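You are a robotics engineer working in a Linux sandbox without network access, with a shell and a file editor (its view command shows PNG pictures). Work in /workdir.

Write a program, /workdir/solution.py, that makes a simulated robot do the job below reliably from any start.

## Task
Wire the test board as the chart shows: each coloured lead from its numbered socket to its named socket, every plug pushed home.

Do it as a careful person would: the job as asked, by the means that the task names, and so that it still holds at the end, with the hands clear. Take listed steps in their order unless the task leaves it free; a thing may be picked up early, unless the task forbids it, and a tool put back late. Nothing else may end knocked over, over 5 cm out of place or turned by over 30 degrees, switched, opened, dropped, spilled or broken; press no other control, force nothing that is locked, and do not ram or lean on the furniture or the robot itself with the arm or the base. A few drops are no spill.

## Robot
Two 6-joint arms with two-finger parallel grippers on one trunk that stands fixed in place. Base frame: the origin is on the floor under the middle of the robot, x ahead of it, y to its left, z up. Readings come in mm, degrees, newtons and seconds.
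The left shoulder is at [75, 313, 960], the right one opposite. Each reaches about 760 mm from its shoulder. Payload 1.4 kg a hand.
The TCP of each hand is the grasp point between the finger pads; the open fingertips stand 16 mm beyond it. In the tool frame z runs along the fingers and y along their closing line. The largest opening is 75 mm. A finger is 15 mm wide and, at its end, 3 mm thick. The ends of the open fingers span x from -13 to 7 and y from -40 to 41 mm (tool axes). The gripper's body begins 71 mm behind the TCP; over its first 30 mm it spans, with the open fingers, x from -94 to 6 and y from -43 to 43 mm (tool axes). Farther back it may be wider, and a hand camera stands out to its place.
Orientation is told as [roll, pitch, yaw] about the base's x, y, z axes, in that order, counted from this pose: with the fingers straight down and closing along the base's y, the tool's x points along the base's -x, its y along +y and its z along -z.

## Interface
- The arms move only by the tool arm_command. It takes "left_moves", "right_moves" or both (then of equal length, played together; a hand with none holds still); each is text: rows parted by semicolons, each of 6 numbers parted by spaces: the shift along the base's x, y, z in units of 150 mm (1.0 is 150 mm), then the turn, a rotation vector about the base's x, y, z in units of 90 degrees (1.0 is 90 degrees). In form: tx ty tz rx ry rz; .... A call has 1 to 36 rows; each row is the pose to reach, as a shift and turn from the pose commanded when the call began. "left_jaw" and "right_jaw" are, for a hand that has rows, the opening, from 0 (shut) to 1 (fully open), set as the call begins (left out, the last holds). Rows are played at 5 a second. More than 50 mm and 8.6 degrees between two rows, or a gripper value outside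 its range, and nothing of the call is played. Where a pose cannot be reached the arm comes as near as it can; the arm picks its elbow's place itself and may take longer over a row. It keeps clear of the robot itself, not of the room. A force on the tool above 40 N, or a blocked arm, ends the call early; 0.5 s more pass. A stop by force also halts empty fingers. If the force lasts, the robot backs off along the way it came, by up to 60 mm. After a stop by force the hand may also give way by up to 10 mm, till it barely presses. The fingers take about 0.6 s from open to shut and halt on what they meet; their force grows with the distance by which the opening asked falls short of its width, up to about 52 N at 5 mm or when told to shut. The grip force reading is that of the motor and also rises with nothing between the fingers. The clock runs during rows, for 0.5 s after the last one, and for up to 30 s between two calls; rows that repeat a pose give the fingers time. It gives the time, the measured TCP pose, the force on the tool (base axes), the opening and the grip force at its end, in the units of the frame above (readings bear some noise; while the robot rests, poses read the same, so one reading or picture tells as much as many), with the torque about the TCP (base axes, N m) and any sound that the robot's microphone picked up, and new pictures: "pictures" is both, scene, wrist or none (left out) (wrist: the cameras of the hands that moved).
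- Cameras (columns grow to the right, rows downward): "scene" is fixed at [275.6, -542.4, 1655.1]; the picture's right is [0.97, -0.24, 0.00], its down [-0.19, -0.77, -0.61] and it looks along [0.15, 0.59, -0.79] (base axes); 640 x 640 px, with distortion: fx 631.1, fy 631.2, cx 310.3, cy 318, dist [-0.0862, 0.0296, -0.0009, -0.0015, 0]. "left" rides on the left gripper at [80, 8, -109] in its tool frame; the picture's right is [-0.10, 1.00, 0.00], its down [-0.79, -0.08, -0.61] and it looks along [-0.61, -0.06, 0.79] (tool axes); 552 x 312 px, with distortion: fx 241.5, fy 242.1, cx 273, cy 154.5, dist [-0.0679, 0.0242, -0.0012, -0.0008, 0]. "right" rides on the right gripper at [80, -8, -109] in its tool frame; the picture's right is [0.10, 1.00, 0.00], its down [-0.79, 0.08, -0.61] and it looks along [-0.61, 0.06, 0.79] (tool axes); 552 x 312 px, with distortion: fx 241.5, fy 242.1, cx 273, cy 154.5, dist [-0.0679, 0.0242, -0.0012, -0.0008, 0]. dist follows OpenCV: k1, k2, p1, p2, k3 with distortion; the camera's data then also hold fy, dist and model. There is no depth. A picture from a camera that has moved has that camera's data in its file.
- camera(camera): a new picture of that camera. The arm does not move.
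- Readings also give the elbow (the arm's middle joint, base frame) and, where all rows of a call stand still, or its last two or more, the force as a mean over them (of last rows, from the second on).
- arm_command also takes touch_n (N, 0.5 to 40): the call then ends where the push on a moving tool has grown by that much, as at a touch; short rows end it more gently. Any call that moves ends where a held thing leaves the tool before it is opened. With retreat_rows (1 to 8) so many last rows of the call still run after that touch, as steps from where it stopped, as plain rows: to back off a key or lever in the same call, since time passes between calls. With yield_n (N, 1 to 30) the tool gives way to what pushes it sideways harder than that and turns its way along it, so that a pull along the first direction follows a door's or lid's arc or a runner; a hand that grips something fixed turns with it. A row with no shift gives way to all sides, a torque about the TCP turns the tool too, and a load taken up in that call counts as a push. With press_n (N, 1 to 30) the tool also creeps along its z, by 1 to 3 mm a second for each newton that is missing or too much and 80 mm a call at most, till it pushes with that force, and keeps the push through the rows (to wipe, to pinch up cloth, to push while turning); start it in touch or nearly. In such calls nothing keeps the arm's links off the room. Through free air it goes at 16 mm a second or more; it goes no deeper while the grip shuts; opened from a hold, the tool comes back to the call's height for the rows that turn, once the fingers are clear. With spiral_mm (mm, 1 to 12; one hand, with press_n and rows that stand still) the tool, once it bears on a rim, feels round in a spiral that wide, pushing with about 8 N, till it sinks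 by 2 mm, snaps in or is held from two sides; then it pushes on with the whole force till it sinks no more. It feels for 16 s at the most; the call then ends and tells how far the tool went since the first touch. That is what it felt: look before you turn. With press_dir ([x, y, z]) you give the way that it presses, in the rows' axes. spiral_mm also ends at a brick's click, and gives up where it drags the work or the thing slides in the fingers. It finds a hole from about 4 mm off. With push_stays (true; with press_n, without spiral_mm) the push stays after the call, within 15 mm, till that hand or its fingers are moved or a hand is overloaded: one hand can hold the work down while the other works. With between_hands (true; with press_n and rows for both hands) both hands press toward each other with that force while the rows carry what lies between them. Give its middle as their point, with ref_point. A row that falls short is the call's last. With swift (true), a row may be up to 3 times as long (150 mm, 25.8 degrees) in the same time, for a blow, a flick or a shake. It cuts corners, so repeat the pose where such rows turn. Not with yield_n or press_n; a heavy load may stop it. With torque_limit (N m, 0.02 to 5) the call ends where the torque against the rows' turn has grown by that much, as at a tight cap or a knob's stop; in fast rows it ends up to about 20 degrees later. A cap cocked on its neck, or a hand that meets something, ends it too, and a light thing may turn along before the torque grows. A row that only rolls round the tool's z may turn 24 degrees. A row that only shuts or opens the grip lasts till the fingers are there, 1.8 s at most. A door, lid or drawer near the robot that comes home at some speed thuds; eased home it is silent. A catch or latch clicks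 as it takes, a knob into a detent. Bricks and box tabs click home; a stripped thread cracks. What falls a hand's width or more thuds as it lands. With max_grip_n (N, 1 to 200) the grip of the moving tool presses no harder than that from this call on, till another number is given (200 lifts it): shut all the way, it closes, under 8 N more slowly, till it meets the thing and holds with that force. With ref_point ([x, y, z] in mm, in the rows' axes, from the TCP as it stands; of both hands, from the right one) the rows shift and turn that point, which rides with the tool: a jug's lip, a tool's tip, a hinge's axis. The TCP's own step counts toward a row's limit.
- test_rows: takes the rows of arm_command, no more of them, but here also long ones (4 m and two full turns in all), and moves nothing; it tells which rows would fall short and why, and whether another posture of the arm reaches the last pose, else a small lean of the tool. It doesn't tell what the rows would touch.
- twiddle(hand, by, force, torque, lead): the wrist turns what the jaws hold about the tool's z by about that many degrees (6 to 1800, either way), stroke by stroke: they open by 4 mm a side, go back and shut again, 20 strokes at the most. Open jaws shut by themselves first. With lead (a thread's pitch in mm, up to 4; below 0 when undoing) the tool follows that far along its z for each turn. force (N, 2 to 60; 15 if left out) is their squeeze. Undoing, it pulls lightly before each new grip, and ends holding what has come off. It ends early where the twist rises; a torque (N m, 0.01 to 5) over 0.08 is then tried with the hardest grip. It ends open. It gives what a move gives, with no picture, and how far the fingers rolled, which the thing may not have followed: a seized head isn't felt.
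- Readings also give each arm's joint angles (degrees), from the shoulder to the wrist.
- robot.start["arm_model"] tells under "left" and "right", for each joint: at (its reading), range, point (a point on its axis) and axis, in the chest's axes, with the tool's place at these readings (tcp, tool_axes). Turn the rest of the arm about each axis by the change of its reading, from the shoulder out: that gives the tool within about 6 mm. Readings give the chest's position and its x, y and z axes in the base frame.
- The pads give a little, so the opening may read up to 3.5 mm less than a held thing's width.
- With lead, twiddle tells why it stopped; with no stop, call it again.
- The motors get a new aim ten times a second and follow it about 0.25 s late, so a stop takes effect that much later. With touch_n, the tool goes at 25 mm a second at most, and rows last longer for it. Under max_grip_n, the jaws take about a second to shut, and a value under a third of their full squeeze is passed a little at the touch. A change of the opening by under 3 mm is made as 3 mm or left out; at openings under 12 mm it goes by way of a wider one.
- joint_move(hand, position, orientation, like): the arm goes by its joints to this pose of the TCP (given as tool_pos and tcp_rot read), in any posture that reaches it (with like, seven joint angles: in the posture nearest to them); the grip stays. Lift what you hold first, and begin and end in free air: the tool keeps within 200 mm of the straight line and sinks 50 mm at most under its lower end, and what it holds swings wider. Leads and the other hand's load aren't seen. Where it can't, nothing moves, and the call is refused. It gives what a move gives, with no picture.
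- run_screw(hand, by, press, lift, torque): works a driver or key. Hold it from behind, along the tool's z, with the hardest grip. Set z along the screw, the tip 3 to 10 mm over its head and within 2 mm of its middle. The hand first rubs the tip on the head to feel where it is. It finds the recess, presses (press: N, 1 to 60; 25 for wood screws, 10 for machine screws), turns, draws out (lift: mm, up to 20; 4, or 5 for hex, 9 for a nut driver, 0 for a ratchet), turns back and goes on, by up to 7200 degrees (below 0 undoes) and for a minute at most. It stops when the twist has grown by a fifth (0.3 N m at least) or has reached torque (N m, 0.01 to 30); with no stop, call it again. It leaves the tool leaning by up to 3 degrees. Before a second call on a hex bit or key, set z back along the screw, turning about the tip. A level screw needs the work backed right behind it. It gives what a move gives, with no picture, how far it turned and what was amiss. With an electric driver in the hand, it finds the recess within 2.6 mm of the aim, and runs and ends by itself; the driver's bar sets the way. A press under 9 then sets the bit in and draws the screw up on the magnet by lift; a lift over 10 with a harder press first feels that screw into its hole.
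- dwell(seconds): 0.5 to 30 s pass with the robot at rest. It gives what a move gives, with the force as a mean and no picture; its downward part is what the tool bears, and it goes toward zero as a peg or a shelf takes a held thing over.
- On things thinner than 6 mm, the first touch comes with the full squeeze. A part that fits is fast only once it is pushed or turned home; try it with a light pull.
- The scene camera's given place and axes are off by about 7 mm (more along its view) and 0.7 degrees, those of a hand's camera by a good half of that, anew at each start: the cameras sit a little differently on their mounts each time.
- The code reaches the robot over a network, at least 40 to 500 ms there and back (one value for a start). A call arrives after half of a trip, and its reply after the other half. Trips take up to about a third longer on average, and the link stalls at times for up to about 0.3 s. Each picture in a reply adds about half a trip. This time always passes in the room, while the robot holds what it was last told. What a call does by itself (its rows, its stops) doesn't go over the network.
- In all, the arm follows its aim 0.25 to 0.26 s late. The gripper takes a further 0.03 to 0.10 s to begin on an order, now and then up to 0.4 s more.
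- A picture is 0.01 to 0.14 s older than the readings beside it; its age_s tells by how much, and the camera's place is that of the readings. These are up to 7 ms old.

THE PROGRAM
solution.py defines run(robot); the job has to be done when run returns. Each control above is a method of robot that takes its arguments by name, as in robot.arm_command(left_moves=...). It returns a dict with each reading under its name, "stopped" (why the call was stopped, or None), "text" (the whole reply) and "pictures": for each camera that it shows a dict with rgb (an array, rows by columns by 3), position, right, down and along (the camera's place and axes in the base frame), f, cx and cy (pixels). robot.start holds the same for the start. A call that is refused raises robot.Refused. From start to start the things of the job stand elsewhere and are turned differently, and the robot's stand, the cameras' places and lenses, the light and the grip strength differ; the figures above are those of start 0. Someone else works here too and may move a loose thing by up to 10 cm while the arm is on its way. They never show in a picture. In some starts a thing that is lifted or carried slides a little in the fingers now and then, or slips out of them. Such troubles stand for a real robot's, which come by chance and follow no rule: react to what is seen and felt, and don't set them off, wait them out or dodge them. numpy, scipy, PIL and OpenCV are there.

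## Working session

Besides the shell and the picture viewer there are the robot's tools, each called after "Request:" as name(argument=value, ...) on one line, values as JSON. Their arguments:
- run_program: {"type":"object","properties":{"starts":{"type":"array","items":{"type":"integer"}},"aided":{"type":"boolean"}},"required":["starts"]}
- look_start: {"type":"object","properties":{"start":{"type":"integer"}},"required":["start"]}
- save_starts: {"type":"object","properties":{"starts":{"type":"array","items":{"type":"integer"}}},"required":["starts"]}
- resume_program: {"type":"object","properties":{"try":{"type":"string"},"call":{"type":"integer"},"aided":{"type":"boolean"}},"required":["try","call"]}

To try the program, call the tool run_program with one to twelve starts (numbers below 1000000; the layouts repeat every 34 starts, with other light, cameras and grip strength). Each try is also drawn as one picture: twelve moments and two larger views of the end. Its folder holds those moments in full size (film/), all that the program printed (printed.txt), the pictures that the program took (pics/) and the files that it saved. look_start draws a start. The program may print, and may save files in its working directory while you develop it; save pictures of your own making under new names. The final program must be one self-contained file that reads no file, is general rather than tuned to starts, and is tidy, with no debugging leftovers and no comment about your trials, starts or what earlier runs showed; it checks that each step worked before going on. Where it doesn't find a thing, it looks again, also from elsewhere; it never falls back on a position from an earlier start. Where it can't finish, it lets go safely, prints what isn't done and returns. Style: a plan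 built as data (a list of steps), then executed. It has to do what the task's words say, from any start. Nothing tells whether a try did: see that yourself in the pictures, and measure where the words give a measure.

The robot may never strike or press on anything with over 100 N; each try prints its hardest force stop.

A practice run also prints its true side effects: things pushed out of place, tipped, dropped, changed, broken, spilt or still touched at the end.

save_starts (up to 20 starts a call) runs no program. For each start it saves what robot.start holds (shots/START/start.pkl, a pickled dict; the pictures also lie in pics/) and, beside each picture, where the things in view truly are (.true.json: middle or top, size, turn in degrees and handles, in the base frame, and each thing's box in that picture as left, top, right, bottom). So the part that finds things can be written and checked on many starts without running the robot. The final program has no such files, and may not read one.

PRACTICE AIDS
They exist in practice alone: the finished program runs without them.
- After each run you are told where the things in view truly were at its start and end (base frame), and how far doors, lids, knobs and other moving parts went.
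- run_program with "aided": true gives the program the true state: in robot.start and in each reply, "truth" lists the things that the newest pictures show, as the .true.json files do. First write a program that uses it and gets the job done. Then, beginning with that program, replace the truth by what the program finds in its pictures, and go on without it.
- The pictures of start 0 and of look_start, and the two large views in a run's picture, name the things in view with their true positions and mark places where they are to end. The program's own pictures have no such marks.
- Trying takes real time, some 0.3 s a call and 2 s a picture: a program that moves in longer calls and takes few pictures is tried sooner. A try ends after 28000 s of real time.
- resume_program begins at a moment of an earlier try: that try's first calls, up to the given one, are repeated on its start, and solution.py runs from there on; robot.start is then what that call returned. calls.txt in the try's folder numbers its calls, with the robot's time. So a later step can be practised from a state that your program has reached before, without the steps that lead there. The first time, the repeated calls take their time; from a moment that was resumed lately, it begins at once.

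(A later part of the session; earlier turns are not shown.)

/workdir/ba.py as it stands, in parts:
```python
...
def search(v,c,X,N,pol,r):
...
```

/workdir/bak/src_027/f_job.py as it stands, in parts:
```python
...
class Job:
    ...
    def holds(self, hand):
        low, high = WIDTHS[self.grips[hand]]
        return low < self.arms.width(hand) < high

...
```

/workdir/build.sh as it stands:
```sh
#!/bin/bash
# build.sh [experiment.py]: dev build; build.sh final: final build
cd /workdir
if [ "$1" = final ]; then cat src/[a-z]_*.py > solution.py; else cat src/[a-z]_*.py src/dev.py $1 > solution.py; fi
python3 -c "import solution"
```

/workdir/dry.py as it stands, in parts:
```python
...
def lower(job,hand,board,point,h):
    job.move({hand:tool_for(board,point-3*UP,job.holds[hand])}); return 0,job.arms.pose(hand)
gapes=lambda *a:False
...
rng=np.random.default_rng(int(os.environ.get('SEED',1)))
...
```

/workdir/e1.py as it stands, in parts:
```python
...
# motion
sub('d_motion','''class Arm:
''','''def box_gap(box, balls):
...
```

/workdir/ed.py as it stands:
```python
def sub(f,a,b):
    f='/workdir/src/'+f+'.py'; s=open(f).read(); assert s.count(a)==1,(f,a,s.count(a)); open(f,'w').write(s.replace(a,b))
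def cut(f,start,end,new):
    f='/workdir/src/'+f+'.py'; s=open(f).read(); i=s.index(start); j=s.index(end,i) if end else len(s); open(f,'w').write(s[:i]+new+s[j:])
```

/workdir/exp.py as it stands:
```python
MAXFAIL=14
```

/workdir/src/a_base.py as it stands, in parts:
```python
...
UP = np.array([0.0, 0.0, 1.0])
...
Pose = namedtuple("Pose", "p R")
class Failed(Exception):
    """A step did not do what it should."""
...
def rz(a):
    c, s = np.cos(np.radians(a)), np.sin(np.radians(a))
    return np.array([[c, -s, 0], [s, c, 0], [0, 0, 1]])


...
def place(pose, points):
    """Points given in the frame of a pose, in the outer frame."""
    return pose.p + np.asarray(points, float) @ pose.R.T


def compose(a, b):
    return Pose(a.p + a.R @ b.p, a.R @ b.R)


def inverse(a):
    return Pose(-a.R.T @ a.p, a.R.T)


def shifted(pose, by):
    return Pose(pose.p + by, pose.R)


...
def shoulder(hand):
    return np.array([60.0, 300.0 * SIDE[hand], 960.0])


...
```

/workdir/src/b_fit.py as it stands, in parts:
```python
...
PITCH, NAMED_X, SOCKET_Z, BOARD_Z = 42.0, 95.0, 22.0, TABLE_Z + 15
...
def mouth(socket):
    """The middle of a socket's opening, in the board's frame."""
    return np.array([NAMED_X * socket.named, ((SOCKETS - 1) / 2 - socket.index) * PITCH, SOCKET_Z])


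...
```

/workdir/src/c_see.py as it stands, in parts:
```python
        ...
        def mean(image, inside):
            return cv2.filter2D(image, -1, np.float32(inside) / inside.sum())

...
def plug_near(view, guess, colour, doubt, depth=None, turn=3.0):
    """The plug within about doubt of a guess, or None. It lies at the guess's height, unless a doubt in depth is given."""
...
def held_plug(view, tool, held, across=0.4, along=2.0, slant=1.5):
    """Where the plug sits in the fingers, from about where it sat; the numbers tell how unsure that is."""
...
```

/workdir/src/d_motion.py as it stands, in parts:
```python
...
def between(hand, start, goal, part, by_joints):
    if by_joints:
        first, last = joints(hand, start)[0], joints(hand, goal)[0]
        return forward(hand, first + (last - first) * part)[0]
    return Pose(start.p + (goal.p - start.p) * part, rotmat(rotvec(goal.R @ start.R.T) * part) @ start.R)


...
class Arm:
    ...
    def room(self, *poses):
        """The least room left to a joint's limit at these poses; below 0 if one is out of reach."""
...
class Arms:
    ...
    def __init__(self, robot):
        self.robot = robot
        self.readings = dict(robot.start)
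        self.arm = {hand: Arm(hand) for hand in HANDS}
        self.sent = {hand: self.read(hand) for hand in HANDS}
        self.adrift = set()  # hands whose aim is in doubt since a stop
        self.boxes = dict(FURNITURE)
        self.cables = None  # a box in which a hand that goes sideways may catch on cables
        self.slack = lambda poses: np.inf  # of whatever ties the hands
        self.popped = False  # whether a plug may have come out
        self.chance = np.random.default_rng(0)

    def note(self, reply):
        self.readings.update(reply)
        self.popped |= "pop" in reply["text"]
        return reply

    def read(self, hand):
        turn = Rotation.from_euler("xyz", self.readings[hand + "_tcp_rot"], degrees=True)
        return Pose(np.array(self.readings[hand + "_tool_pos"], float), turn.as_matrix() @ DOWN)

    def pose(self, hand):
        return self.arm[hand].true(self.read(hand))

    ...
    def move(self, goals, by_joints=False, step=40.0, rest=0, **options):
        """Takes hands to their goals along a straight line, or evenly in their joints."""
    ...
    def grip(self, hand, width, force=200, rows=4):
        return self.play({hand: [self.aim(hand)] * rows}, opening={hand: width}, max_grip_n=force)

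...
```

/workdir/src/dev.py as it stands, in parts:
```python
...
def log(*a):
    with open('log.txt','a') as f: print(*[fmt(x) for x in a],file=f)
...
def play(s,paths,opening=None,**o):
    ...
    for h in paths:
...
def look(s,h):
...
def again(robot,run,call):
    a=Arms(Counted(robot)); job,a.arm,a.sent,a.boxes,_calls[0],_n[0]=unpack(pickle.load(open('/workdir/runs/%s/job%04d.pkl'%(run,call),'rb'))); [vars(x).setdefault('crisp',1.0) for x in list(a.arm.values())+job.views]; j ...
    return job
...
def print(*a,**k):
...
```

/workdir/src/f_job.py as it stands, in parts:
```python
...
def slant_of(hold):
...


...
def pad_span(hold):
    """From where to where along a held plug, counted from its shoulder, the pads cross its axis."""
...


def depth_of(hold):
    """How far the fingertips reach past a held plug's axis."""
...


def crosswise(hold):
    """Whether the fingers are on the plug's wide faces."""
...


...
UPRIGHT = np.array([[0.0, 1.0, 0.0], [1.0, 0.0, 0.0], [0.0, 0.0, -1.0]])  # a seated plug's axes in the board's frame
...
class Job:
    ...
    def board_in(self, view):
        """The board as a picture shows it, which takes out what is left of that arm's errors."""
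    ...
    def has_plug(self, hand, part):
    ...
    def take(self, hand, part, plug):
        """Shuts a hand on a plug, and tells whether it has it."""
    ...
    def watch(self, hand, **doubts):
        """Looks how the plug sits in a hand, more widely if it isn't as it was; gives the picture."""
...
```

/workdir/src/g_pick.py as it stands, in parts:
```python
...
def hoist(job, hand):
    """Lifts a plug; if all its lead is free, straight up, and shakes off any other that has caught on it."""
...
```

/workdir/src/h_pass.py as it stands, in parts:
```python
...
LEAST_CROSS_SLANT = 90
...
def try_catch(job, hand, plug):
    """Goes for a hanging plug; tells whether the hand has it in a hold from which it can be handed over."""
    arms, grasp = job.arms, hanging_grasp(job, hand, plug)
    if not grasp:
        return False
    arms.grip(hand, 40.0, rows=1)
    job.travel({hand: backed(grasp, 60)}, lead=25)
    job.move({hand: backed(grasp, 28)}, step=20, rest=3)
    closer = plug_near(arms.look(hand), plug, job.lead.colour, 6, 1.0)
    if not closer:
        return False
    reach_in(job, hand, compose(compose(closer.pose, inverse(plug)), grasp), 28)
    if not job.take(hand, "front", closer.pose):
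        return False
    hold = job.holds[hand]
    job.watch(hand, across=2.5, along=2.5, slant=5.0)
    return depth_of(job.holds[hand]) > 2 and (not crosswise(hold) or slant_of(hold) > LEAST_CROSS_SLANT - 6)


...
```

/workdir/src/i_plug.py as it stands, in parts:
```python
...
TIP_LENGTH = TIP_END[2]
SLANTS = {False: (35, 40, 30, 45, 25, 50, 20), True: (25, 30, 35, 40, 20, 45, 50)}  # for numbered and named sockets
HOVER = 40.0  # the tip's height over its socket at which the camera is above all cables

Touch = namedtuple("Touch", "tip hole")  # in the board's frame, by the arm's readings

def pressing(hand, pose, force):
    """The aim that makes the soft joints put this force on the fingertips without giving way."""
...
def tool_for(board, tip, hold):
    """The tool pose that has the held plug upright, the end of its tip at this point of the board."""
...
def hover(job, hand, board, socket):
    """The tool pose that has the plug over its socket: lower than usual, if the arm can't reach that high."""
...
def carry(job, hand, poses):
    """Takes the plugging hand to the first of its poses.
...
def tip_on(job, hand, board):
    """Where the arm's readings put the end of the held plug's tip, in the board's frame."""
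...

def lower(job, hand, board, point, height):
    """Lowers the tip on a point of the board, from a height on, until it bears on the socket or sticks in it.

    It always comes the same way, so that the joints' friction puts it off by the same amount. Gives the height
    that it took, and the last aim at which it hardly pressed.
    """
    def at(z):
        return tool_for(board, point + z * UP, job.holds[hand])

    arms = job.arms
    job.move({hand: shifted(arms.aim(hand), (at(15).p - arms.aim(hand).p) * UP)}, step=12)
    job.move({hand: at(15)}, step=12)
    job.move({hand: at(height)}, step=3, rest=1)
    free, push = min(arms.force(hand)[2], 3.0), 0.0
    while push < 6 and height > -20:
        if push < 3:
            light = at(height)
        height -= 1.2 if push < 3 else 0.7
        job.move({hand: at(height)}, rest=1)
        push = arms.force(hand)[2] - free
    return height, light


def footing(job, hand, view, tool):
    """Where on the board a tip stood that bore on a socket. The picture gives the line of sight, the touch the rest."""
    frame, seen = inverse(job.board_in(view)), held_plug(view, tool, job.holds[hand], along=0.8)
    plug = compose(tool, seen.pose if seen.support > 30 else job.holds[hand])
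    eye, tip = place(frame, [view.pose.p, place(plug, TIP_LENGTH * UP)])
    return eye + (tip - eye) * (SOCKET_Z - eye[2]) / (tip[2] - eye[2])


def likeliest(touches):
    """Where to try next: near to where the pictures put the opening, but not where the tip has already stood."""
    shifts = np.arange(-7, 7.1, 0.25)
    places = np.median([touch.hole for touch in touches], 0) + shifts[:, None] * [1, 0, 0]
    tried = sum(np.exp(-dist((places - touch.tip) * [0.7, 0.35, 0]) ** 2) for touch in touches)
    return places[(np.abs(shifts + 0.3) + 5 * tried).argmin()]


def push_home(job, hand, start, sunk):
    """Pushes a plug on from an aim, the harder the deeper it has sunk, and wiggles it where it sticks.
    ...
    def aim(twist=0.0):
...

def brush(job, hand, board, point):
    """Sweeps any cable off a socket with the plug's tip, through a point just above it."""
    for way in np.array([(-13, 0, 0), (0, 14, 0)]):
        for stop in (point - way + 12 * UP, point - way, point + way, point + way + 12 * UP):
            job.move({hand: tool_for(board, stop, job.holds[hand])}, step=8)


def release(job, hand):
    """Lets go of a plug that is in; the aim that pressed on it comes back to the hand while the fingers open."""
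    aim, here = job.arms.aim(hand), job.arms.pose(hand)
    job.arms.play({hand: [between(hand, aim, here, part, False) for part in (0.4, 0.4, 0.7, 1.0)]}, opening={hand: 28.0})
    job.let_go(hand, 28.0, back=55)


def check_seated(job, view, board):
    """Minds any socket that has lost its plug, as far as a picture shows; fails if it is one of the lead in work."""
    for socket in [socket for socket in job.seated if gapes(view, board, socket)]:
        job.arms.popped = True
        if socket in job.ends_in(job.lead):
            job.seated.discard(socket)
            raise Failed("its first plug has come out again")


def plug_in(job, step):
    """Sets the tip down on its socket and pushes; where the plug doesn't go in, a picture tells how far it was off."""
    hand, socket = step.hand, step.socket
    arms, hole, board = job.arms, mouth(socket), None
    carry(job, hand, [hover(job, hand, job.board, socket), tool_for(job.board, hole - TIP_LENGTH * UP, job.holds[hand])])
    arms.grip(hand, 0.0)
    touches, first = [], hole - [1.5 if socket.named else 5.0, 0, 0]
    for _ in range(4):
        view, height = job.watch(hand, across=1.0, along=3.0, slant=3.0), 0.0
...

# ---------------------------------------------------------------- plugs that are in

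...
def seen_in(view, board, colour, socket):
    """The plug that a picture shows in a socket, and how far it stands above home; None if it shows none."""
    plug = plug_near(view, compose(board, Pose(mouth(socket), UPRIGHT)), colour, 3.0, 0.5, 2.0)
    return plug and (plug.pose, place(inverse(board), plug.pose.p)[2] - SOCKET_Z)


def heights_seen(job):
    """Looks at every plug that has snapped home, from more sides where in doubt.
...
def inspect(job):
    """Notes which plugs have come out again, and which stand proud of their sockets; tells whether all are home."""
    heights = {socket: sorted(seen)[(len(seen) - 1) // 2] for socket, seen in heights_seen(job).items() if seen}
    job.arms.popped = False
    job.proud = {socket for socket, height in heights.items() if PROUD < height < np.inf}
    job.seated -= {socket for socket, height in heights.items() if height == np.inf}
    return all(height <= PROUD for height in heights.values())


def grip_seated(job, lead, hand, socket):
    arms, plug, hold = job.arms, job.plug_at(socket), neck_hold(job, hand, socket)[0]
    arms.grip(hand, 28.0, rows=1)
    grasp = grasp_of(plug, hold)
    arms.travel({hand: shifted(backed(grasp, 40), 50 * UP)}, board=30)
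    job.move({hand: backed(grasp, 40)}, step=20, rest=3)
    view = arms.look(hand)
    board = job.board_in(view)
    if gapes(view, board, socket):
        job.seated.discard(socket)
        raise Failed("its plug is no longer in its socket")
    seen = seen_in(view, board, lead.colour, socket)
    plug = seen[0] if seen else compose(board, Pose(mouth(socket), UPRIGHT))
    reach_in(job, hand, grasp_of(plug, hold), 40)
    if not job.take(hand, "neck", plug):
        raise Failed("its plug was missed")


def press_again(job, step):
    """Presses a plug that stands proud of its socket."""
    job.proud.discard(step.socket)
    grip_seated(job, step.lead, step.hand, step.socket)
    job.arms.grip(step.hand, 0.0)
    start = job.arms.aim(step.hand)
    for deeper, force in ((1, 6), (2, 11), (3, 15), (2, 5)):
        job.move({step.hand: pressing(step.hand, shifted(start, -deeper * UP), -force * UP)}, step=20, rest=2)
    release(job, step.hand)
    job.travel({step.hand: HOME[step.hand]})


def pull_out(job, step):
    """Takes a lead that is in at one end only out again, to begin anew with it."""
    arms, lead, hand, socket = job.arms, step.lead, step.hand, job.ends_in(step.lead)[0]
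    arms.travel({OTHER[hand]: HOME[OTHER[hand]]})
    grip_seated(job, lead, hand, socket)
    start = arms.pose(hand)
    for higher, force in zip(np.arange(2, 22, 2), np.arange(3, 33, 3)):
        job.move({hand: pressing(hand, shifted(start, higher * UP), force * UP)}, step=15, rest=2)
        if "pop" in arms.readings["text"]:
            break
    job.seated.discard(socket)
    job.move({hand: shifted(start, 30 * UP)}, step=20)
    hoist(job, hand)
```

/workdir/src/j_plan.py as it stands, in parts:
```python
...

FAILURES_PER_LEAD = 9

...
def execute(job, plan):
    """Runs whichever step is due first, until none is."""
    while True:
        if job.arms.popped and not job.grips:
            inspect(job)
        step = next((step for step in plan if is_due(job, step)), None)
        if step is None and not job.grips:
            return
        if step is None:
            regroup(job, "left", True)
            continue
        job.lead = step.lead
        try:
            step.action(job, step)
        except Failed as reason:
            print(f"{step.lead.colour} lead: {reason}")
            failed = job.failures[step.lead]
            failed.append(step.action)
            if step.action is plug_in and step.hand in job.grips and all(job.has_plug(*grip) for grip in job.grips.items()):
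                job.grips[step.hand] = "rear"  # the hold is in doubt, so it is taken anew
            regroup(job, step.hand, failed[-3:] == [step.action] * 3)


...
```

```bash
cd /workdir && cat > ev_insp.py <<'EOF'
import re,glob,numpy as np,collections
rows=[]
for f in sorted(glob.glob('runs/04[0-8]*/log.txt')):
    L=open(f).read().split('\n'); last=None; pend=[]
    for i,l in enumerate(L):
        if l.startswith('  look'): look=int(l.split()[2])
        if l.startswith('seen_in'):
            m=re.match(r'seen_in \S+ (\w+) \((\w+), (\d)\) (\S+)',l)
            p=re.match(r'plug_near \S+ (\S+) d \[(.*?)\] turn (\S+)',L[i-1])
            pend.append((f.split('/')[1],look,m[1],m[2]=='True',None if m[4]=='None' else float(m[4]),p and float(p[1]),p and eval(p[2]),p and float(p[3])))
        if l.startswith('KEEP'): pend=[]
        if l.startswith('heights_seen'): rows+=pend; pend=[]
print(len(rows),sum(r[4] is None for r in rows))
ok=[r for r in rows if r[4] is not None]
h=np.array([r[4] for r in ok]); s=np.array([r[5] for r in ok]); d=np.array([r[6] for r in ok])
print('h',np.percentile(h,[0,1,5,25,50,75,95,99,100]).round(1))
print('s',np.percentile(s,[0,1,5,25,50,75,95,99,100]).round(1))
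print('lat',np.percentile(np.hypot(d[:,0],d[:,1]),[0,1,5,25,50,75,95,99,100]).round(1))
for r in ok:
    if r[4]<-1.2 or r[5]<28 or np.hypot(*r[6][:2])>2.2: print(r)
print(collections.Counter((r[2],r[3]) for r in rows if r[4] is None))
EOF
python3 ev_insp.py; grep -hE '^heights_seen' runs/04[2-8]*/log.txt | cut -c1-260
```

```text
400 43
h [-4.4 -2.5 -0.4  0.1  0.3  0.7  1.4  2.2  3.1]
s [20.6 23.  30.1 39.6 51.4 63.8 80.3 93.6 97.4]
lat [0.  0.1 0.1 0.3 0.5 0.8 2.2 4.  5.9]
('043_start1021', 240, 'green', False, 0.99, 20.57, (1.1, 0.0, 1.0), 1.44)
('043_start1026', 230, 'yellow', True, -1.71, 42.04, (-0.7, 0.5, -1.7), 2.51)
('043_start1039', 212, 'green', False, 0.65, 26.15, (0.7, 0.4, 0.6), 1.51)
('043_start1039', 212, 'orange', True, 2.05, 26.91, (1.3, 4.4, 2.1), 0.85)
('044_start2050', 181, 'purple', True, 2.14, 39.28, (0.7, -2.2, 2.1), 4.61)
('044_start2050', 258, 'orange', True, 0.46, 36.06, (0.6, -3.5, 0.5), 2.59)
('045_start2994', 299, 'green', False, 0.56, 26.28, (0.7, 0.6, 0.6), 1.33)
('045_start2995', 231, 'orange', True, 0.73, 21.52, (0.1, 3.9, 0.7), 2.2)
('046_start2998', 268, 'purple', True, 2.61, 39.92, (2.4, -0.3, 2.6), 1.08)
('046_start2998', 289, 'brown', False, -0.12, 23.78, (0.1, -0.1, -0.1), 1.16)
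('046_start2998', 290, 'brown', False, 0.1, 21.97, (0.2, 0.4, 0.1), 0.49)
('046_start3004', 228, 'orange', True, -1.96, 28.44, (-1.5, -5.7, -2.0), 1.99)
('048_start3001', 228, 'red', False, 1.78, 32.48, (2.2, 0.3, 1.8), 1.4)
('048_start3003', 229, 'yellow', False, 0.75, 25.67, (0.3, -0.3, 0.7), 1.96)
('048_start3005', 267, 'blue', True, 0.14, 33.87, (1.2, 3.6, 0.1), 3.92)
('048_start3005', 268, 'white', True, -2.22, 31.74, (-2.2, 2.8, -2.2), 1.36)
('048_start3005', 298, 'blue', True, -2.81, 30.68, (-2.0, 0.1, -2.8), 1.63)
('048_start3005', 298, 'purple', True, 3.1, 63.23, (1.0, -2.1, 3.1), 1.67)
('048_start3005', 298, 'white', True, -1.82, 47.4, (0.4, 3.7, -1.8), 1.28)
('048_start3005', 299, 'purple', True, -4.35, 30.5, (-1.9, -5.4, -4.3), 1.54)
('048_start3008', 228, 'blue', True, 1.52, 60.13, (0.1, -3.0, 1.5), 2.9)
('048_start3008', 228, 'yellow', False, -2.95, 20.88, (2.3, 3.4, -3.0), 2.55)
('048_start3008', 229, 'blue', True, 1.35, 46.7, (0.6, -2.2, 1.4), 6.05)
('048_start3008', 230, 'blue', True, 2.44, 48.46, (0.8, -3.5, 2.4), 1.68)
('048_start3008', 232, 'blue', True, 1.4, 48.24, (0.1, -3.0, 1.4), 2.66)
('048_start3008', 232, 'orange', True, -3.14, 26.91, (-2.2, -0.2, -3.1), 1.59)
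Counter({('orange', True): 14, ('red', True): 4, ('purple', True): 4, ('green', False): 3, ('blue', False): 3, ('green', True): 3, ('yellow', False): 3, ('brown', True): 2, ('white', True): 2, ('blue', True): 2, ('brown', False): 1, ('purple', False): 1, ('red', False): 1})
heights_seen 1.5s [[0.7], [0.8], [-0.0], [1.0], [0.1], [-0.0], [0.6], [-0.1], [0.3], [0.7], [1.6, 0.8, 0.6], [0.3], [1.9, 1.1, -0.0], [0.2], [0.7], [0.1]]
heights_seen 2.1s [[0.9], [-0.0], [0.1], [-0.1], [-0.7], [0.3], [-0.7], [0.3], [-0.6], [0.5], [1.5, 0.5, 0.8], [-0.0], [0.9], [0.1], [-1.7], [0.3]]
heights_seen 1.4s [[0.5], [0.5], [0.6], [0.6], [0.0], [-0.6], [2.0, 0.2, 0.3], [0.6], [0.3], [0.1], [0.8], [-0.0], [0.6], [0.4], [0.5], [0.4]]
heights_seen 0.3s [[0.1], [0.3], [0.4], [0.0]]
heights_seen 1.4s [[0.5], [1.0], [0.7], [-0.1], [0.3], [-0.0], [inf, inf, 2.1], [0.0], [1.0], [0.9], [-0.0], [0.3]]
heights_seen 1.8s [[0.1], [0.1], [0.0], [-0.4], [0.0], [-0.1], [0.5], [2.4, 0.2, 0.2], [0.7], [1.7, 0.2, -0.3], [0.3], [0.2]]
heights_seen 0.7s [[0.5], [0.8], [0.8], [-0.0], [0.6], [1.0], [0.5], [-0.0], [0.1], [0.4], [0.7], [0.3], [0.7], [0.1], [0.6], [0.3]]
heights_seen 0.3s [[0.3], [-0.1]]
heights_seen 2.0s [[0.9], [1.6, 0.4, 0.3], [0.3], [0.6], [0.4], [-0.2], [1.1], [0.2], [0.1], [-0.2], [0.1], [0.2], [0.4], [-0.3], [0.4], [0.4]]
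heights_seen 0.8s [[0.2], [0.8], [0.8], [1.4], [0.4], [0.1], [0.7], [0.0], [0.2], [0.7], [0.5], [-0.1], [0.7], [0.1], [0.5], [0.3]]
heights_seen 1.2s [[0.3], [0.0], [0.8], [-0.2], [0.7], [0.1], [0.2], [0.0], [-0.2], [0.1], [0.7], [0.1], [0.2], [0.2], [0.6], [0.5]]
heights_seen 2.4s [[0.2], [0.3], [0.6], [0.8], [0.5], [-0.1], [0.3], [0.2], [2.6, 2.0, -0.1], [0.0], [0.1], [1.3], [0.6], [0.3], [1.0], [0.3]]
heights_seen 1.3s [[0.5], [0.1], [1.0], [0.0], [0.5], [-0.2], [0.5], [0.0], [-0.2], [0.2], [1.6, 0.3, 0.0], [inf, -0.1, 0.1], [-0.4], [inf, 0.2, 0.2], [2.0, 0.7, 0.8], [1.4]]
heights_seen 1.3s [[0.2], [0.8], [0.5], [0.5], [0.6], [-0.1], [0.1], [0.4], [0.6], [0.4], [inf, 0.0, 0.1], [0.2], [0.6], [0.4], [0.8], [0.4]]
heights_seen 1.1s [[0.4], [-0.1], [0.5], [0.4], [0.3], [-0.4], [-2.0], [0.3], [0.7], [0.2], [0.6], [0.5], [0.1], [0.1], [0.4], [1.2]]
heights_seen 1.7s [[0.5], [-0.3], [0.9], [-0.5], [0.5], [0.9], [0.4], [0.4], [-0.3], [-0.1], [0.6], [-0.9], [0.2], [0.2], [0.8], [0.4]]
heights_seen 1.5s [[1.3], [1.8, -0.1, 0.1], [-0.0], [-0.1], [0.8], [-0.1], [0.5], [-0.0], [0.7], [0.2], [1.2], [0.6], [0.3], [0.5], [1.4], [-0.8]]
heights_seen 1.9s [[0.5], [-0.0], [0.3], [-0.2], [0.9], [-0.0], [-0.2], [-0.1], [0.0], [-0.0], [0.8], [0.1], [0.5], [0.5], [0.2], [0.7]]
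heights_seen 1.2s [[0.5], [1.5, 0.3, 0.6], [0.3], [0.3], [0.3], [-0.1]]
heights_seen 1.1s [[0.3], [1.2], [0.8], [0.8], [0.1], [0.1], [0.2], [0.1], [1.4], [0.2], [0.5], [-0.1], [-2.2], [0.6], [0.2]]
heights_seen 1.7s [[0.3], [1.1], [0.8], [1.7, 0.8, 0.5], [-2.8], [0.2], [0.2], [0.1], [3.1, -4.4, 1.4], [0.2], [0.6], [-0.4], [-1.8], [0.6], [0.7], [-0.0]]
heights_seen 1.6s [[0.8], [0.9], [0.4], [-0.1], [1.5, 1.3, 2.4], [0.7], [0.3], [-0.0], [0.6], [0.2], [1.0], [0.2], [0.5], [0.7], [0.4], [-3.0]]
heights_seen 0.9s [[-0.6], [0.7], [0.4], [-0.1], [1.4], [1.2], [-3.1], [0.3], [0.5], [0.1], [0.7], [0.4], [0.6], [0.7], [0.7], [0.1]]
```

```bash
cd /workdir && for f in runs/04[2-8]*/log.txt; do n=$(grep -c '^brush' $f); [ $n -gt 0 ] && echo $f $n; done; cat > ev_first.py <<'EOF'
import re,glob,sys,numpy as np,collections
ins=[]
for f in sorted(sum([glob.glob('runs/%s*/log.txt'%a) for a in sys.argv[1:]],[])):
    cur=None
    for l in open(f):
        if l.startswith('KEEP'):
            cur=None
            if l.split()[1]=='plug_in': cur=dict(run=f.split('/')[1],col=l.split()[2],hand=l.split()[3],named='front' in l,ev=[]); ins.append(cur)
        if cur is None: continue
        if l.startswith('lower'): m=re.search(r'at (\[.*?\]) bears (\S+)',l); cur['ev'].append(dict(at=eval(m[1]),bears=float(m[2])))
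        if l.startswith('push_home') and cur['ev']: cur['ev'][-1]['ok']='True' in l
        if l.startswith('footing'): cur['ev'][-1]['foot']=eval(l[l.index('['):])
        if l.startswith('standing'): cur['ev'][-1]['stand']=float(l.split()[-1])
        if l.startswith('brush'): cur['ev'][-1]['brush']=1
for named in (True,False):
  for hand in ('left','right'):
    I=[i for i in ins if i['named']==named and i['hand']==hand and i['ev']]
    n=collections.Counter(len(i['ev']) for i in I); ft=np.array([i['ev'][0]['foot'] for i in I if 'foot' in i['ev'][0]]).reshape(-1,3)
    print(named,hand,len(I),sorted(n.items()),'first foot',ft[:,0].round(1).tolist(),'y',ft[:,1].mean().round(1) if len(ft) else '', 'bears',np.percentile([e['bears'] for i in I for e in i['ev']],[0,25,50,75,100]).round(1))
print('stand',sorted(e['stand'] for i in ins for e in i['ev'] if 'stand' in e))
for i in ins:
    if len(i['ev'])>3: print(i['run'],i['col'],i['named'],[(e['at'][:2],e['bears'],e.get('foot',[])[:2],e.get('brush',''),e.get('stand','')) for e in i['ev']])
EOF
python3 ev_first.py 045 046 048 | cut -c1-700
```

```text
runs/043_start1021/log.txt 3
runs/043_start1039/log.txt 1
runs/045_start2994/log.txt 2
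runs/045_start2995/log.txt 1
runs/046_start3014/log.txt 2
True left 64 [(1, 37), (2, 21), (3, 4), (4, 1), (11, 1)] first foot [-0.4, 2.7, 5.0, 3.1, 5.3, 6.1, 1.0, 4.0, 2.8, 4.5, 5.5, -3.2, -3.6, 4.1, 3.3, -2.0, 3.7, -2.4, 3.6, 3.4, -2.8, 3.3, -1.1, -2.6, 4.3, -3.3, 0.4] y -0.5 bears [-18.7 -10.2  -7.4  -4.8   0. ]
True right 34 [(1, 22), (2, 10), (3, 2)] first foot [1.1, 1.9, 4.1, -3.4, -0.3, -3.9, 2.9, 4.8, 2.6, -1.3, 2.5] y -1.5 bears [-15.   -9.9  -8.   -5.4  -2.4]
False left 61 [(1, 21), (2, 35), (3, 2), (6, 1), (7, 1), (11, 1)] first foot [-3.0, 4.6, -5.2, -2.6, -2.1, 5.8, -0.6, 3.3, -6.5, 14.5, -2.1, -3.9, -4.1, -3.7, -3.4, -4.0, 0.5, -3.5, -3.6, -4.9, -3.7, -8.6, -3.4, -4.1, -5.2, -5.5, -3.7, -5.0, -4.0, -2.5, -3.9, -5.1, -4.5, -4.2, 0.2, -3.5, -3.8, -3.1, -4.7] y -0.2 bears [-15.   -6.9  -4.8  -3.1   1.9]
False right 34 [(1, 9), (2, 24), (4, 1)] first foot [-3.7, -1.4, -5.3, -4.1, -5.3, -1.9, -4.2, -4.2, -1.7, -4.3, -2.4, -4.0, -4.6, 3.9, -2.5, -0.2, 0.1, -3.7, -5.0, -7.0, -0.3, 4.8, 1.7, -3.2, 0.8] y -1.2 bears [-12.9  -7.4  -5.5  -4.3  -0.2]
stand []
045_start2994 white True [([-1.5, 0.0], -10.5, [6.1, 0.3], '', ''), ([-7.8, -0.3], -6.7, [7.4, 1.0], '', ''), ([-9.9, -1.9], -2.9, [4.6, -1.2], '', ''), ([-13.0, -0.8], -0.5, [], '', '')]
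045_start2994 white False [([-5.0, 0.0], -4.3, [4.6, 3.7], '', ''), ([-9.9, -3.7], -6.2, [4.7, 3.6], '', ''), ([-13.0, -6.7], -5.7, [-4.7, -4.9], '', ''), ([-9.0, -2.6], -5.7, [4.4, 3.5], 1, ''), ([-12.6, -5.7], -4.1, [-6.8, -5.3], '', ''), ([-7.4, -1.7], -4.8, [-1.9, -3.8], '', ''), ([-8.8, 1.0], -7.4, [4.1, 4.7], '', ''), ([-13.0, -3.7], -5.0, [-6.2, -2.6], 1, ''), ([-8.4, -1.5], -6.9, [3.7, 3.5], '', ''), ([-12.0, -3.3], -7.1, [0.2, 3.2], '', ''), ([-13.0, -5.5], -12.7, [], '', '')]
045_start2995 brown False [([-5.0, 0.0], -0.5, [5.8, -1.9], '', ''), ([-11.0, 1.9], -0.5, [-2.5, -2.4], '', ''), ([-8.5, 3.7], -0.5, [-5.7, 3.0], '', ''), ([-7.2, 0.1], -1.2, [0.7, 0.6], 1, ''), ([-8.9, -0.3], -1.0, [-5.5, -1.1], '', ''), ([-6.7, 0.8], -1.0, [-2.7, -0.4], '', ''), ([-4.1, 0.6], -7.6, [], '', '')]
046_start3012 orange False [([-5.0, 0.0], -8.5, [], '', ''), ([-5.0, 0.0], -9.6, [3.0, -6.1], '', ''), ([-8.2, 6.1], -14.0, [6.7, -6.5], '', ''), ([-13.0, 12.3], -13.0, [], '', ''), ([-5.0, 0.0], -5.3, [-6.4, -0.1], '', ''), ([1.1, 0.1], -7.2, [], '', '')]
046_start3014 red True [([-1.5, 0.0], -10.8, [3.3, -1.9], '', ''), ([-5.0, 1.9], -10.3, [-0.3, -0.5], '', ''), ([-7.3, 1.8], -8.9, [-2.6, -1.1], '', ''), ([-3.4, 2.9], -10.1, [0.7, -0.6], 1, ''), ([-9.0, 2.7], -9.4, [-4.7, 3.4], '', ''), ([-4.8, -0.1], -11.5, [0.9, -0.2], '', ''), ([-0.1, 0.4], -12.4, [4.5, -1.4], '', ''), ([-8.9, 1.0], -10.7, [-4.5, 0.8], 1, ''), ([-6.1, 0.2], -8.6, [0.6, 1.0], '', ''), ([-12.0, -0.0], -13.6, [], '', ''), ([-1.5, 0.0], -18.7, [], '', '')]
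048_start3008 brown False [([-5.0, 0.0], -4.5, [1.7, 5.5], '', ''), ([-6.9, -5.5], -9.5, [6.2, 6.4], '', ''), ([-13.0, -11.8], -5.7, [-10.4, -11.0], '', ''), ([-4.0, -1.5], -5.7, [], '', '')]
```

```bash
cd /workdir && cat > e49.py <<'EOF'
import sys; sys.path.insert(0,'/workdir')
from ed import *
sub('i_plug','''HOVER = 40.0  # the tip's height over its socket at which the camera is above all cables
''','''HOVER = 40.0  # the tip's height over its socket at which the camera is above all cables
STIR = np.r_[3, 6, 8, np.full(15, 10), 8.5, 7, 5, 3, 1.5, 0]  # radii on the way down, for three turns
''')
cut('i_plug','def lower(job','    free, push = min(','''def circle(job, hand, goal, radii):
    """Takes a plug to a pose in circles, an eighth of a turn for each radius, and narrower where the arm can't reach."""
    arms, start, path = job.arms, job.arms.aim(hand), []
    for count, radius in enumerate(radii, 1):
        middle = between(hand, start, goal, count / len(radii), False)
        poses = [shifted(middle, share * radius * rz(45 * count)[:, 0]) for share in (1, 0.6, 0.3, 0)]
        path.append(max(poses, key=lambda pose: min(arms.arm[hand].room(pose), 1)))
    if not arms.play({hand: path}):
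        raise Failed("a move was stopped")


def lower(job, hand, board, point, height):
    """Lowers the tip on a point of the board, from a height on, until it bears on the socket or sticks in it.

    It circles on the way, so that no cable is dragged down under the plug's shoulder. Gives the height that it
    took, and the last aim at which it hardly pressed.
    """
    def at(z):
        return tool_for(board, point + z * UP, job.holds[hand])

    arms = job.arms
    rise = (at(15).p - arms.aim(hand).p) * UP
    if rise[2] > 0:
        job.move({hand: shifted(arms.aim(hand), rise)}, step=12)
    circle(job, hand, at(max(height + 3, 5)), STIR)
    job.move({hand: at(height)}, step=3, rest=1)
''')
cut('i_plug','def footing(job','def likeliest(','''def sight_on_held(job, hand, view, tool, along):
    """The camera's place and the held plug's pose, in the frame of the board as the picture shows it."""
    frame, seen = inverse(job.board_in(view)), held_plug(view, tool, job.holds[hand], along=along)
    return place(frame, view.pose.p), compose(frame, compose(tool, seen.pose if seen.support > 30 else job.holds[hand]))


def footing(job, hand, view, tool):
    """Where on the board a tip stood that bore on a socket. The picture gives the line of sight, the touch the rest."""
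    eye, plug = sight_on_held(job, hand, view, tool, 0.8)
    sight = place(plug, TIP_LENGTH * UP) - eye
    return eye + sight * (SOCKET_Z - eye[2]) / sight[2]


def standing(job, hand, socket):
    """How far above home a plug stands that is in its socket and still held."""
    eye, plug = sight_on_held(job, hand, job.arms.look(hand), job.arms.pose(hand), 2.0)
    sight = plug.p - eye
    return eye[2] + sight[2] * (mouth(socket)[0] - eye[0]) / sight[0] - SOCKET_Z


''')
cut('i_plug','def brush(job','def release(','''def draw_out(job, hand):
    """Pulls the held plug out of its socket, harder and harder until it comes."""
    arms, start = job.arms, job.arms.pose(hand)
    for higher in range(2, 22, 2):
        job.move({hand: pressing(hand, shifted(start, higher * UP), 1.5 * higher * UP)}, step=15, rest=2)
        if "pop" in arms.readings["text"]:
            arms.pops -= 1
            break
    job.move({hand: shifted(start, 20 * UP)}, step=20)


def brush(job, hand, low):
    """Sweeps any cable off a socket with the plug's tip, in a widening spiral from a pose just above it."""
    job.move({hand: low}, step=8)
    circle(job, hand, low, np.linspace(2, 12, 24))


''')
sub('i_plug','''        job.arms.popped = True
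''','''        job.arms.pops += 1
''')
cut('i_plug','def plug_in(job','# ---------------------------------------------------------------- plugs that are in','''def back_to_hover(job, hand, board, socket):
    job.move({hand: shifted(job.arms.aim(hand), 20 * UP)}, step=8)
    job.move({hand: hover(job, hand, board, socket)}, step=12, rest=2)


def insert(job, step):
    """Sets the tip down on its socket and pushes; where the plug doesn't go in, a picture tells how far it was off."""
    arms, hand, socket = job.arms, step.hand, step.socket
    hole, touches = mouth(socket), []
    for _ in range(4):
        view, height = job.watch(hand, across=1.0, along=3.0, slant=3.0), 0.0
        if abs(slant_of(job.holds[hand]) - slant_of(step.hold)) > 15:
            raise Failed("its plug has turned in the fingers")
        seen = job.board_in(view)
        check_seated(job, view, seen)
        if not touches:
            board, point = seen, hole - [1.5 if socket.named else 3.5, 0, 0]
        for _ in range(4):
            height, light = lower(job, hand, board, point, height + 5)
            tip, sight = tip_on(job, hand, board), (arms.look(hand), arms.pose(hand))
            top = np.median([touch.tip for touch in touches] or [tip], 0)[2]
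            sunk = push_home(job, hand, light, max(top - tip[2], 0))
            if sunk is None:
                return
            if sunk > 7:
                touches = []
                break
            touches.append(Touch(tip, tip + np.clip(hole - footing(job, hand, *sight), -7, 7)))
            point = hole + np.clip(point + likeliest(touches) - tip - hole, -13, 13) * [1, 1, 0]
        else:
            brush(job, hand, tool_for(board, point + (height + 4) * UP, job.holds[hand]))
        back_to_hover(job, hand, board, socket)
    raise Failed("its plug did not go home")


def plug_in(job, step):
    """Plugs the held plug in. One that stands proud has a cable under its shoulder, and is drawn out and put in anew."""
    arms, hand, socket = job.arms, step.hand, step.socket
    carry(job, hand, [hover(job, hand, job.board, socket), tool_for(job.board, mouth(socket) - TIP_LENGTH * UP, job.holds[hand])])
    arms.grip(hand, 0.0)
    insert(job, step)
    for allowed in (1.3, 1.9, 2.5):
        if not allowed < standing(job, hand, socket) < 6:
            break
        low = shifted(arms.pose(hand), (TIP_LENGTH - 1) * UP)
        draw_out(job, hand)
        brush(job, hand, low)
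        back_to_hover(job, hand, job.board, socket)
        insert(job, step)
    job.seated.add(socket)
    release(job, hand)


''')
sub('i_plug','''    """The plug that a picture shows in a socket, and how far it stands above home; None if it shows none."""
    plug = plug_near(view, compose(board, Pose(mouth(socket), UPRIGHT)), colour, 3.0, 0.5, 2.0)
    return plug and (plug.pose, place(inverse(board), plug.pose.p)[2] - SOCKET_Z)
''','''    """The plug that a picture shows in a socket, and how far it stands above home; None if it shows none there."""
    plug = plug_near(view, compose(board, Pose(mouth(socket), UPRIGHT)), colour, 3.0, 0.5, 2.0)
    if not plug:
        return None
    _, aside, height = place(inverse(board), plug.pose.p) - mouth(socket)
    return (plug.pose, height) if abs(aside) < 3.5 and height > -1.4 else None
''')
sub('i_plug','''    """Notes which plugs have come out again, and which stand proud of their sockets; tells whether all are home."""
    heights = {socket: sorted(seen)[(len(seen) - 1) // 2] for socket, seen in heights_seen(job).items() if seen}
    job.arms.popped = False
''','''    """Notes which plugs have come out again, and which stand proud of their sockets; tells whether all are home.

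    A plug that shows in no picture counts as out only if there has been a sign of one coming out.
    """
    unseen = np.inf if job.arms.pops else 0.0
    heights = {socket: sorted(seen)[(len(seen) - 1) // 2] if seen else unseen for socket, seen in heights_seen(job).items()}
    job.arms.pops = 0
''')
sub('i_plug','''    if not job.take(hand, "neck", plug):
        raise Failed("its plug was missed")
''','''    if not job.take(hand, "rear", plug):
        raise Failed("its plug was missed")
    arms.grip(hand, 0.0)
''')
sub('i_plug','''    job.arms.grip(step.hand, 0.0)
    start = job.arms.aim(step.hand)''','''    start = job.arms.aim(step.hand)''')
cut('i_plug','    start = arms.pose(hand)\n    for higher, force in zip','    hoist(job, hand)','''    job.seated.discard(socket)
    draw_out(job, hand)
    if job.has_plug(hand, "neck"):
        job.grips[hand] = "neck"
''')
sub('d_motion','''        self.popped = False  # whether a plug may have come out''','''        self.pops = 0  # how many signs there have been of a plug coming out unasked''')
sub('d_motion','''        self.popped |= "pop" in reply["text"]''','''        self.pops += reply["text"].count("pop")''')
sub('j_plan','job.arms.popped and','job.arms.pops and')
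sub('j_plan','FAILURES_PER_LEAD = 9','FAILURES_PER_LEAD = 12')
sub('h_pass','''    return depth_of(job.holds[hand]) > 2 and (not crosswise(hold) or slant_of(hold) > LEAST_CROSS_SLANT - 6)''',
'''    leaves_neck = slant_of(hold) > LEAST_CROSS_SLANT - 6 and pad_span(job.holds[hand])[0] > -6.5
    return depth_of(job.holds[hand]) > 2 and (leaves_neck or not crosswise(hold))''')
EOF
cat ed.py; python3 e49.py && sed -i 's/a.popped=POPPED/a.pops=int(POPPED)/; s/^spy(.brush.,lambda r,\*a:())/&\nspy("standing",lambda r,*a:(r,))\nspy("draw_out",lambda r,*a:())/' src/dev.py && grep -n "popped" src/*.py; ./build.sh exp.py && tail -22 src/i_plug.py
```

```text
def sub(f,a,b):
    f='/workdir/src/'+f+'.py'; s=open(f).read(); assert s.count(a)==1,(f,a,s.count(a)); open(f,'w').write(s.replace(a,b))
def cut(f,start,end,new):
    f='/workdir/src/'+f+'.py'; s=open(f).read(); i=s.index(start); j=s.index(end,i) if end else len(s); open(f,'w').write(s[:i]+new+s[j:])

def press_again(job, step):
    """Presses a plug that stands proud of its socket."""
    job.proud.discard(step.socket)
    grip_seated(job, step.lead, step.hand, step.socket)
    start = job.arms.aim(step.hand)
    for deeper, force in ((1, 6), (2, 11), (3, 15), (2, 5)):
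        job.move({step.hand: pressing(step.hand, shifted(start, -deeper * UP), -force * UP)}, step=20, rest=2)
    release(job, step.hand)
    job.travel({step.hand: HOME[step.hand]})


def pull_out(job, step):
    """Takes a lead that is in at one end only out again, to begin anew with it."""
    arms, lead, hand, socket = job.arms, step.lead, step.hand, job.ends_in(step.lead)[0]
    arms.travel({OTHER[hand]: HOME[OTHER[hand]]})
    grip_seated(job, lead, hand, socket)
    job.seated.discard(socket)
    draw_out(job, hand)
    if job.has_plug(hand, "neck"):
        job.grips[hand] = "neck"
    hoist(job, hand)
```

```bash
cd /workdir && python3 - <<'EOF'
s=open('dry.py').read()
s=s.replace("    job.move({hand:tool_for(board,point-3*UP,job.holds[hand])}); return 0,job.arms.pose(hand)","    circle(job,hand,tool_for(board,point+5*UP,job.holds[hand]),STIR); job.move({hand:tool_for(board,point-3*UP,job.holds[hand])}); return 0,job.arms.pose(hand)\nstanding=lambda *a:rng.choice([0,0,0,2.])")
open('dry.py','w').write(s)
EOF
N=4 timeout 300 python3 dry.py 17 & N=4 timeout 300 python3 dry.py 23; wait; cp -r src bak/src_049
```

```text
23 [424. -34.] orL25/35 grL25/35 puR25/35 brR25/35 19s
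17 [420. -50.] orL25/35 grL25/35 puR25/35 brR25/35 20s
```

Request:
run_program(starts=[3009,3010,3013,3015])

```text
start 3009: the program ran to its end; ended at 2441 s after 1414 calls; force stops 0; side effects: none; picture: runs/049_start3009/film.png
truly, at the start (base frame, mm): red lead middle [298.0, -294.0, 745.0]; red plug middle [299.0, -193.0, 747.0], turned -17.0 degrees; red plug middle [339.0, -205.0, 747.0], turned -17.0 degrees; green lead middle [492.0, 329.0, 743.0]; green plug middle [468.0, 232.0, 747.0], turned 178.0 degrees; green plug middle [510.0, 230.0, 747.0], turned 178.0 degrees; blue lead middle [574.0, -433.0, 743.0]; blue plug middle [549.0, -336.0, 747.0], turned 2.0 degrees; blue plug middle [591.0, -334.0, 747.0], turned 2.0 degrees; orange lead middle [337.0, 310.0, 743.0]; orange plug middle [301.0, 216.0, 747.0], turned 171.0 degrees; orange plug middle [342.0, 209.0, 747.0], turned 171.0 degrees; purple lead middle [577.0, 343.0, 743.0]; purple plug middle [558.0, 244.0, 747.0], turned -179.0 degrees; purple plug middle [600.0, 245.0, 747.0], turned -179.0 degrees; brown lead middle [411.0, -360.0, 744.0]
truly, at the end (base frame, mm): red lead middle [467.0, 29.0, 816.0]; red plug middle [524.0, 23.0, 788.0], turned -91.0 degrees; red plug middle [429.0, 107.0, 788.0], turned -90.0 degrees; green lead middle [519.0, 44.0, 812.0]; green plug middle [524.0, 107.0, 788.0], turned 90.0 degrees; green plug middle [429.0, 65.0, 788.0], turned 89.0 degrees; blue lead middle [519.0, 43.0, 824.0]; blue plug middle [524.0, -19.0, 788.0], turned 90.0 degrees; blue plug middle [429.0, 23.0, 788.0], turned 90.0 degrees; orange lead middle [482.0, -7.0, 793.0]; orange plug middle [429.0, -20.0, 788.0], turned 89.0 degrees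; orange plug middle [524.0, 65.0, 788.0], turned 90.0 degrees; purple lead middle [516.0, -38.0, 815.0]; purple plug middle [524.0, -103.0, 788.0], turned -90.0 degrees; purple plug middle [429.0, -61.0, 788.0], turned -89.0 degrees; brown lead middle [486.0, -116.0, 783.0]

start 3010: the program ran to its end; ended at 2212 s after 1350 calls; force stops 0; side effects: none; picture: runs/049_start3010/film.png
truly, at the start (base frame, mm): red lead middle [381.0, -396.0, 743.0]; red plug middle [385.0, -295.0, 747.0], turned -14.0 degrees; red plug middle [426.0, -306.0, 747.0], turned -14.0 degrees; green lead middle [498.0, 304.0, 743.0]; green plug middle [489.0, 204.0, 747.0], turned -173.0 degrees; green plug middle [531.0, 209.0, 747.0], turned -173.0 degrees; blue lead middle [658.0, -405.0, 743.0]; blue plug middle [595.0, -328.0, 747.0], turned 27.0 degrees; blue plug middle [633.0, -308.0, 747.0], turned 27.0 degrees; orange lead middle [349.0, 320.0, 743.0]; orange plug middle [315.0, 225.0, 747.0], turned 172.0 degrees; orange plug middle [357.0, 219.0, 747.0], turned 172.0 degrees; purple lead middle [611.0, 290.0, 743.0]; purple plug middle [577.0, 195.0, 747.0], turned 172.0 degrees; purple plug middle [619.0, 189.0, 747.0], turned 172.0 degrees; brown lead middle [556.0, -414.0, 743.0]
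truly, at the end (base frame, mm): red lead middle [513.0, 83.0, 807.0]; red plug middle [429.0, 107.0, 788.0], turned -89.0 degrees; red plug middle [524.0, 23.0, 788.0], turned -90.0 degrees; green lead middle [483.0, 45.0, 789.0]; green plug middle [429.0, 65.0, 788.0], turned 89.0 degrees; green plug middle [524.0, 107.0, 788.0], turned 89.0 degrees; blue lead middle [463.0, -42.0, 811.0]; blue plug middle [524.0, -18.0, 788.0], turned -91.0 degrees; blue plug middle [429.0, 23.0, 788.0], turned -90.0 degrees; orange lead middle [484.0, -9.0, 783.0]; orange plug middle [429.0, -19.0, 788.0], turned 89.0 degrees; orange plug middle [524.0, 65.0, 788.0], turned 88.0 degrees; purple lead middle [485.0, -43.0, 796.0]; purple plug middle [524.0, -104.0, 788.0], turned -90.0 degrees; purple plug middle [429.0, -61.0, 788.0], turned -91.0 degrees; brown lead middle [482.0, -132.0, 791.0]

start 3013: the program ran to its end; ended at 2935 s after 1597 calls; force stops 0; side effects: none; picture: runs/049_start3013/film.png
truly, at the start (base frame, mm): red lead middle [343.0, -160.0, 744.0]; red plug middle [281.0, -87.0, 747.0], turned -14.0 degrees; red plug middle [322.0, -97.0, 747.0], turned -14.0 degrees; green lead middle [557.0, 436.0, 745.0]; green plug middle [484.0, 377.0, 747.0], turned 146.0 degrees; green plug middle [504.0, 345.0, 747.0], turned 142.0 degrees; blue lead middle [621.0, -317.0, 743.0]; blue plug middle [576.0, -227.0, 747.0], turned 14.0 degrees; blue plug middle [617.0, -216.0, 747.0], turned 15.0 degrees; orange lead middle [324.0, 447.0, 743.0]; orange plug middle [310.0, 347.0, 747.0], turned -176.0 degrees; orange plug middle [352.0, 350.0, 747.0], turned -176.0 degrees; purple lead middle [586.0, 416.0, 744.0]; purple plug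 middle [577.0, 310.0, 747.0], turned -178.0 degrees; purple plug middle [602.0, 326.0, 747.0], turned 174.0 degrees; brown lead middle [552.0, -300.0, 743.0]
truly, at the end (base frame, mm): red lead middle [443.0, 139.0, 821.0]; red plug middle [429.0, 207.0, 788.0], turned -91.0 degrees; red plug middle [523.0, 123.0, 788.0], turned -91.0 degrees; green lead middle [516.0, 149.0, 802.0]; green plug middle [524.0, 207.0, 788.0], turned 90.0 degrees; green plug middle [429.0, 164.0, 788.0], turned 89.0 degrees; blue lead middle [492.0, 124.0, 820.0]; blue plug middle [524.0, 81.0, 788.0], turned -91.0 degrees; blue plug middle [427.0, 124.0, 790.0], turned -89.0 degrees; orange lead middle [467.0, 114.0, 795.0]; orange plug middle [428.0, 79.0, 789.0], turned 90.0 degrees; orange plug middle [524.0, 166.0, 788.0], turned 89.0 degrees; purple lead middle [479.0, -21.0, 791.0]; purple plug middle [429.0, 39.0, 788.0], turned 90.0 degrees; purple plug middle [524.0, -3.0, 788.0], turned 89.0 degrees; brown lead middle [483.0, -21.0, 787.0]

start 3015: the program ran to its end; ended at 2486 s after 1411 calls; force stops 4, the hardest at 42 N; side effects: none; picture: runs/049_start3015/film.png
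truly, at the start (base frame, mm): red lead middle [415.0, -416.0, 743.0]; red plug middle [388.0, -319.0, 747.0], turned 4.0 degrees; red plug middle [430.0, -316.0, 747.0], turned 4.0 degrees; green lead middle [523.0, 333.0, 743.0]; green plug middle [486.0, 240.0, 747.0], turned 170.0 degrees; green plug middle [527.0, 233.0, 747.0], turned 170.0 degrees; blue lead middle [619.0, -362.0, 743.0]; blue plug middle [583.0, -268.0, 747.0], turned 9.0 degrees; blue plug middle [624.0, -262.0, 747.0], turned 9.0 degrees; orange lead middle [333.0, 254.0, 743.0]; orange plug middle [308.0, 156.0, 747.0], turned 178.0 degrees; orange plug middle [350.0, 155.0, 747.0], turned 178.0 degrees; purple lead middle [634.0, 311.0, 743.0]; purple plug middle [605.0, 214.0, 747.0], turned 175.0 degrees; purple plug middle [647.0, 210.0, 747.0], turned 175.0 degrees; brown lead middle [487.0, -405.0, 743.0]
truly, at the end (base frame, mm): red lead middle [450.0, 43.0, 794.0]; red plug middle [429.0, 107.0, 788.0], turned -90.0 degrees; red plug middle [524.0, 23.0, 788.0], turned -90.0 degrees; green lead middle [522.0, 48.0, 818.0]; green plug middle [524.0, 107.0, 788.0], turned 90.0 degrees; green plug middle [429.0, 65.0, 788.0], turned 89.0 degrees; blue lead middle [475.0, 21.0, 804.0]; blue plug middle [524.0, -18.0, 788.0], turned -89.0 degrees; blue plug middle [430.0, 22.0, 788.0], turned -90.0 degrees; orange lead middle [486.0, -7.0, 792.0]; orange plug middle [429.0, -20.0, 788.0], turned 89.0 degrees; orange plug middle [524.0, 65.0, 788.0], turned 90.0 degrees; purple lead middle [510.0, -80.0, 818.0]; purple plug middle [429.0, -61.0, 788.0], turned -91.0 degrees; purple plug middle [524.0, -103.0, 788.0], turned -91.0 degrees; brown lead middle [518.0, -111.0, 833.0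]
```

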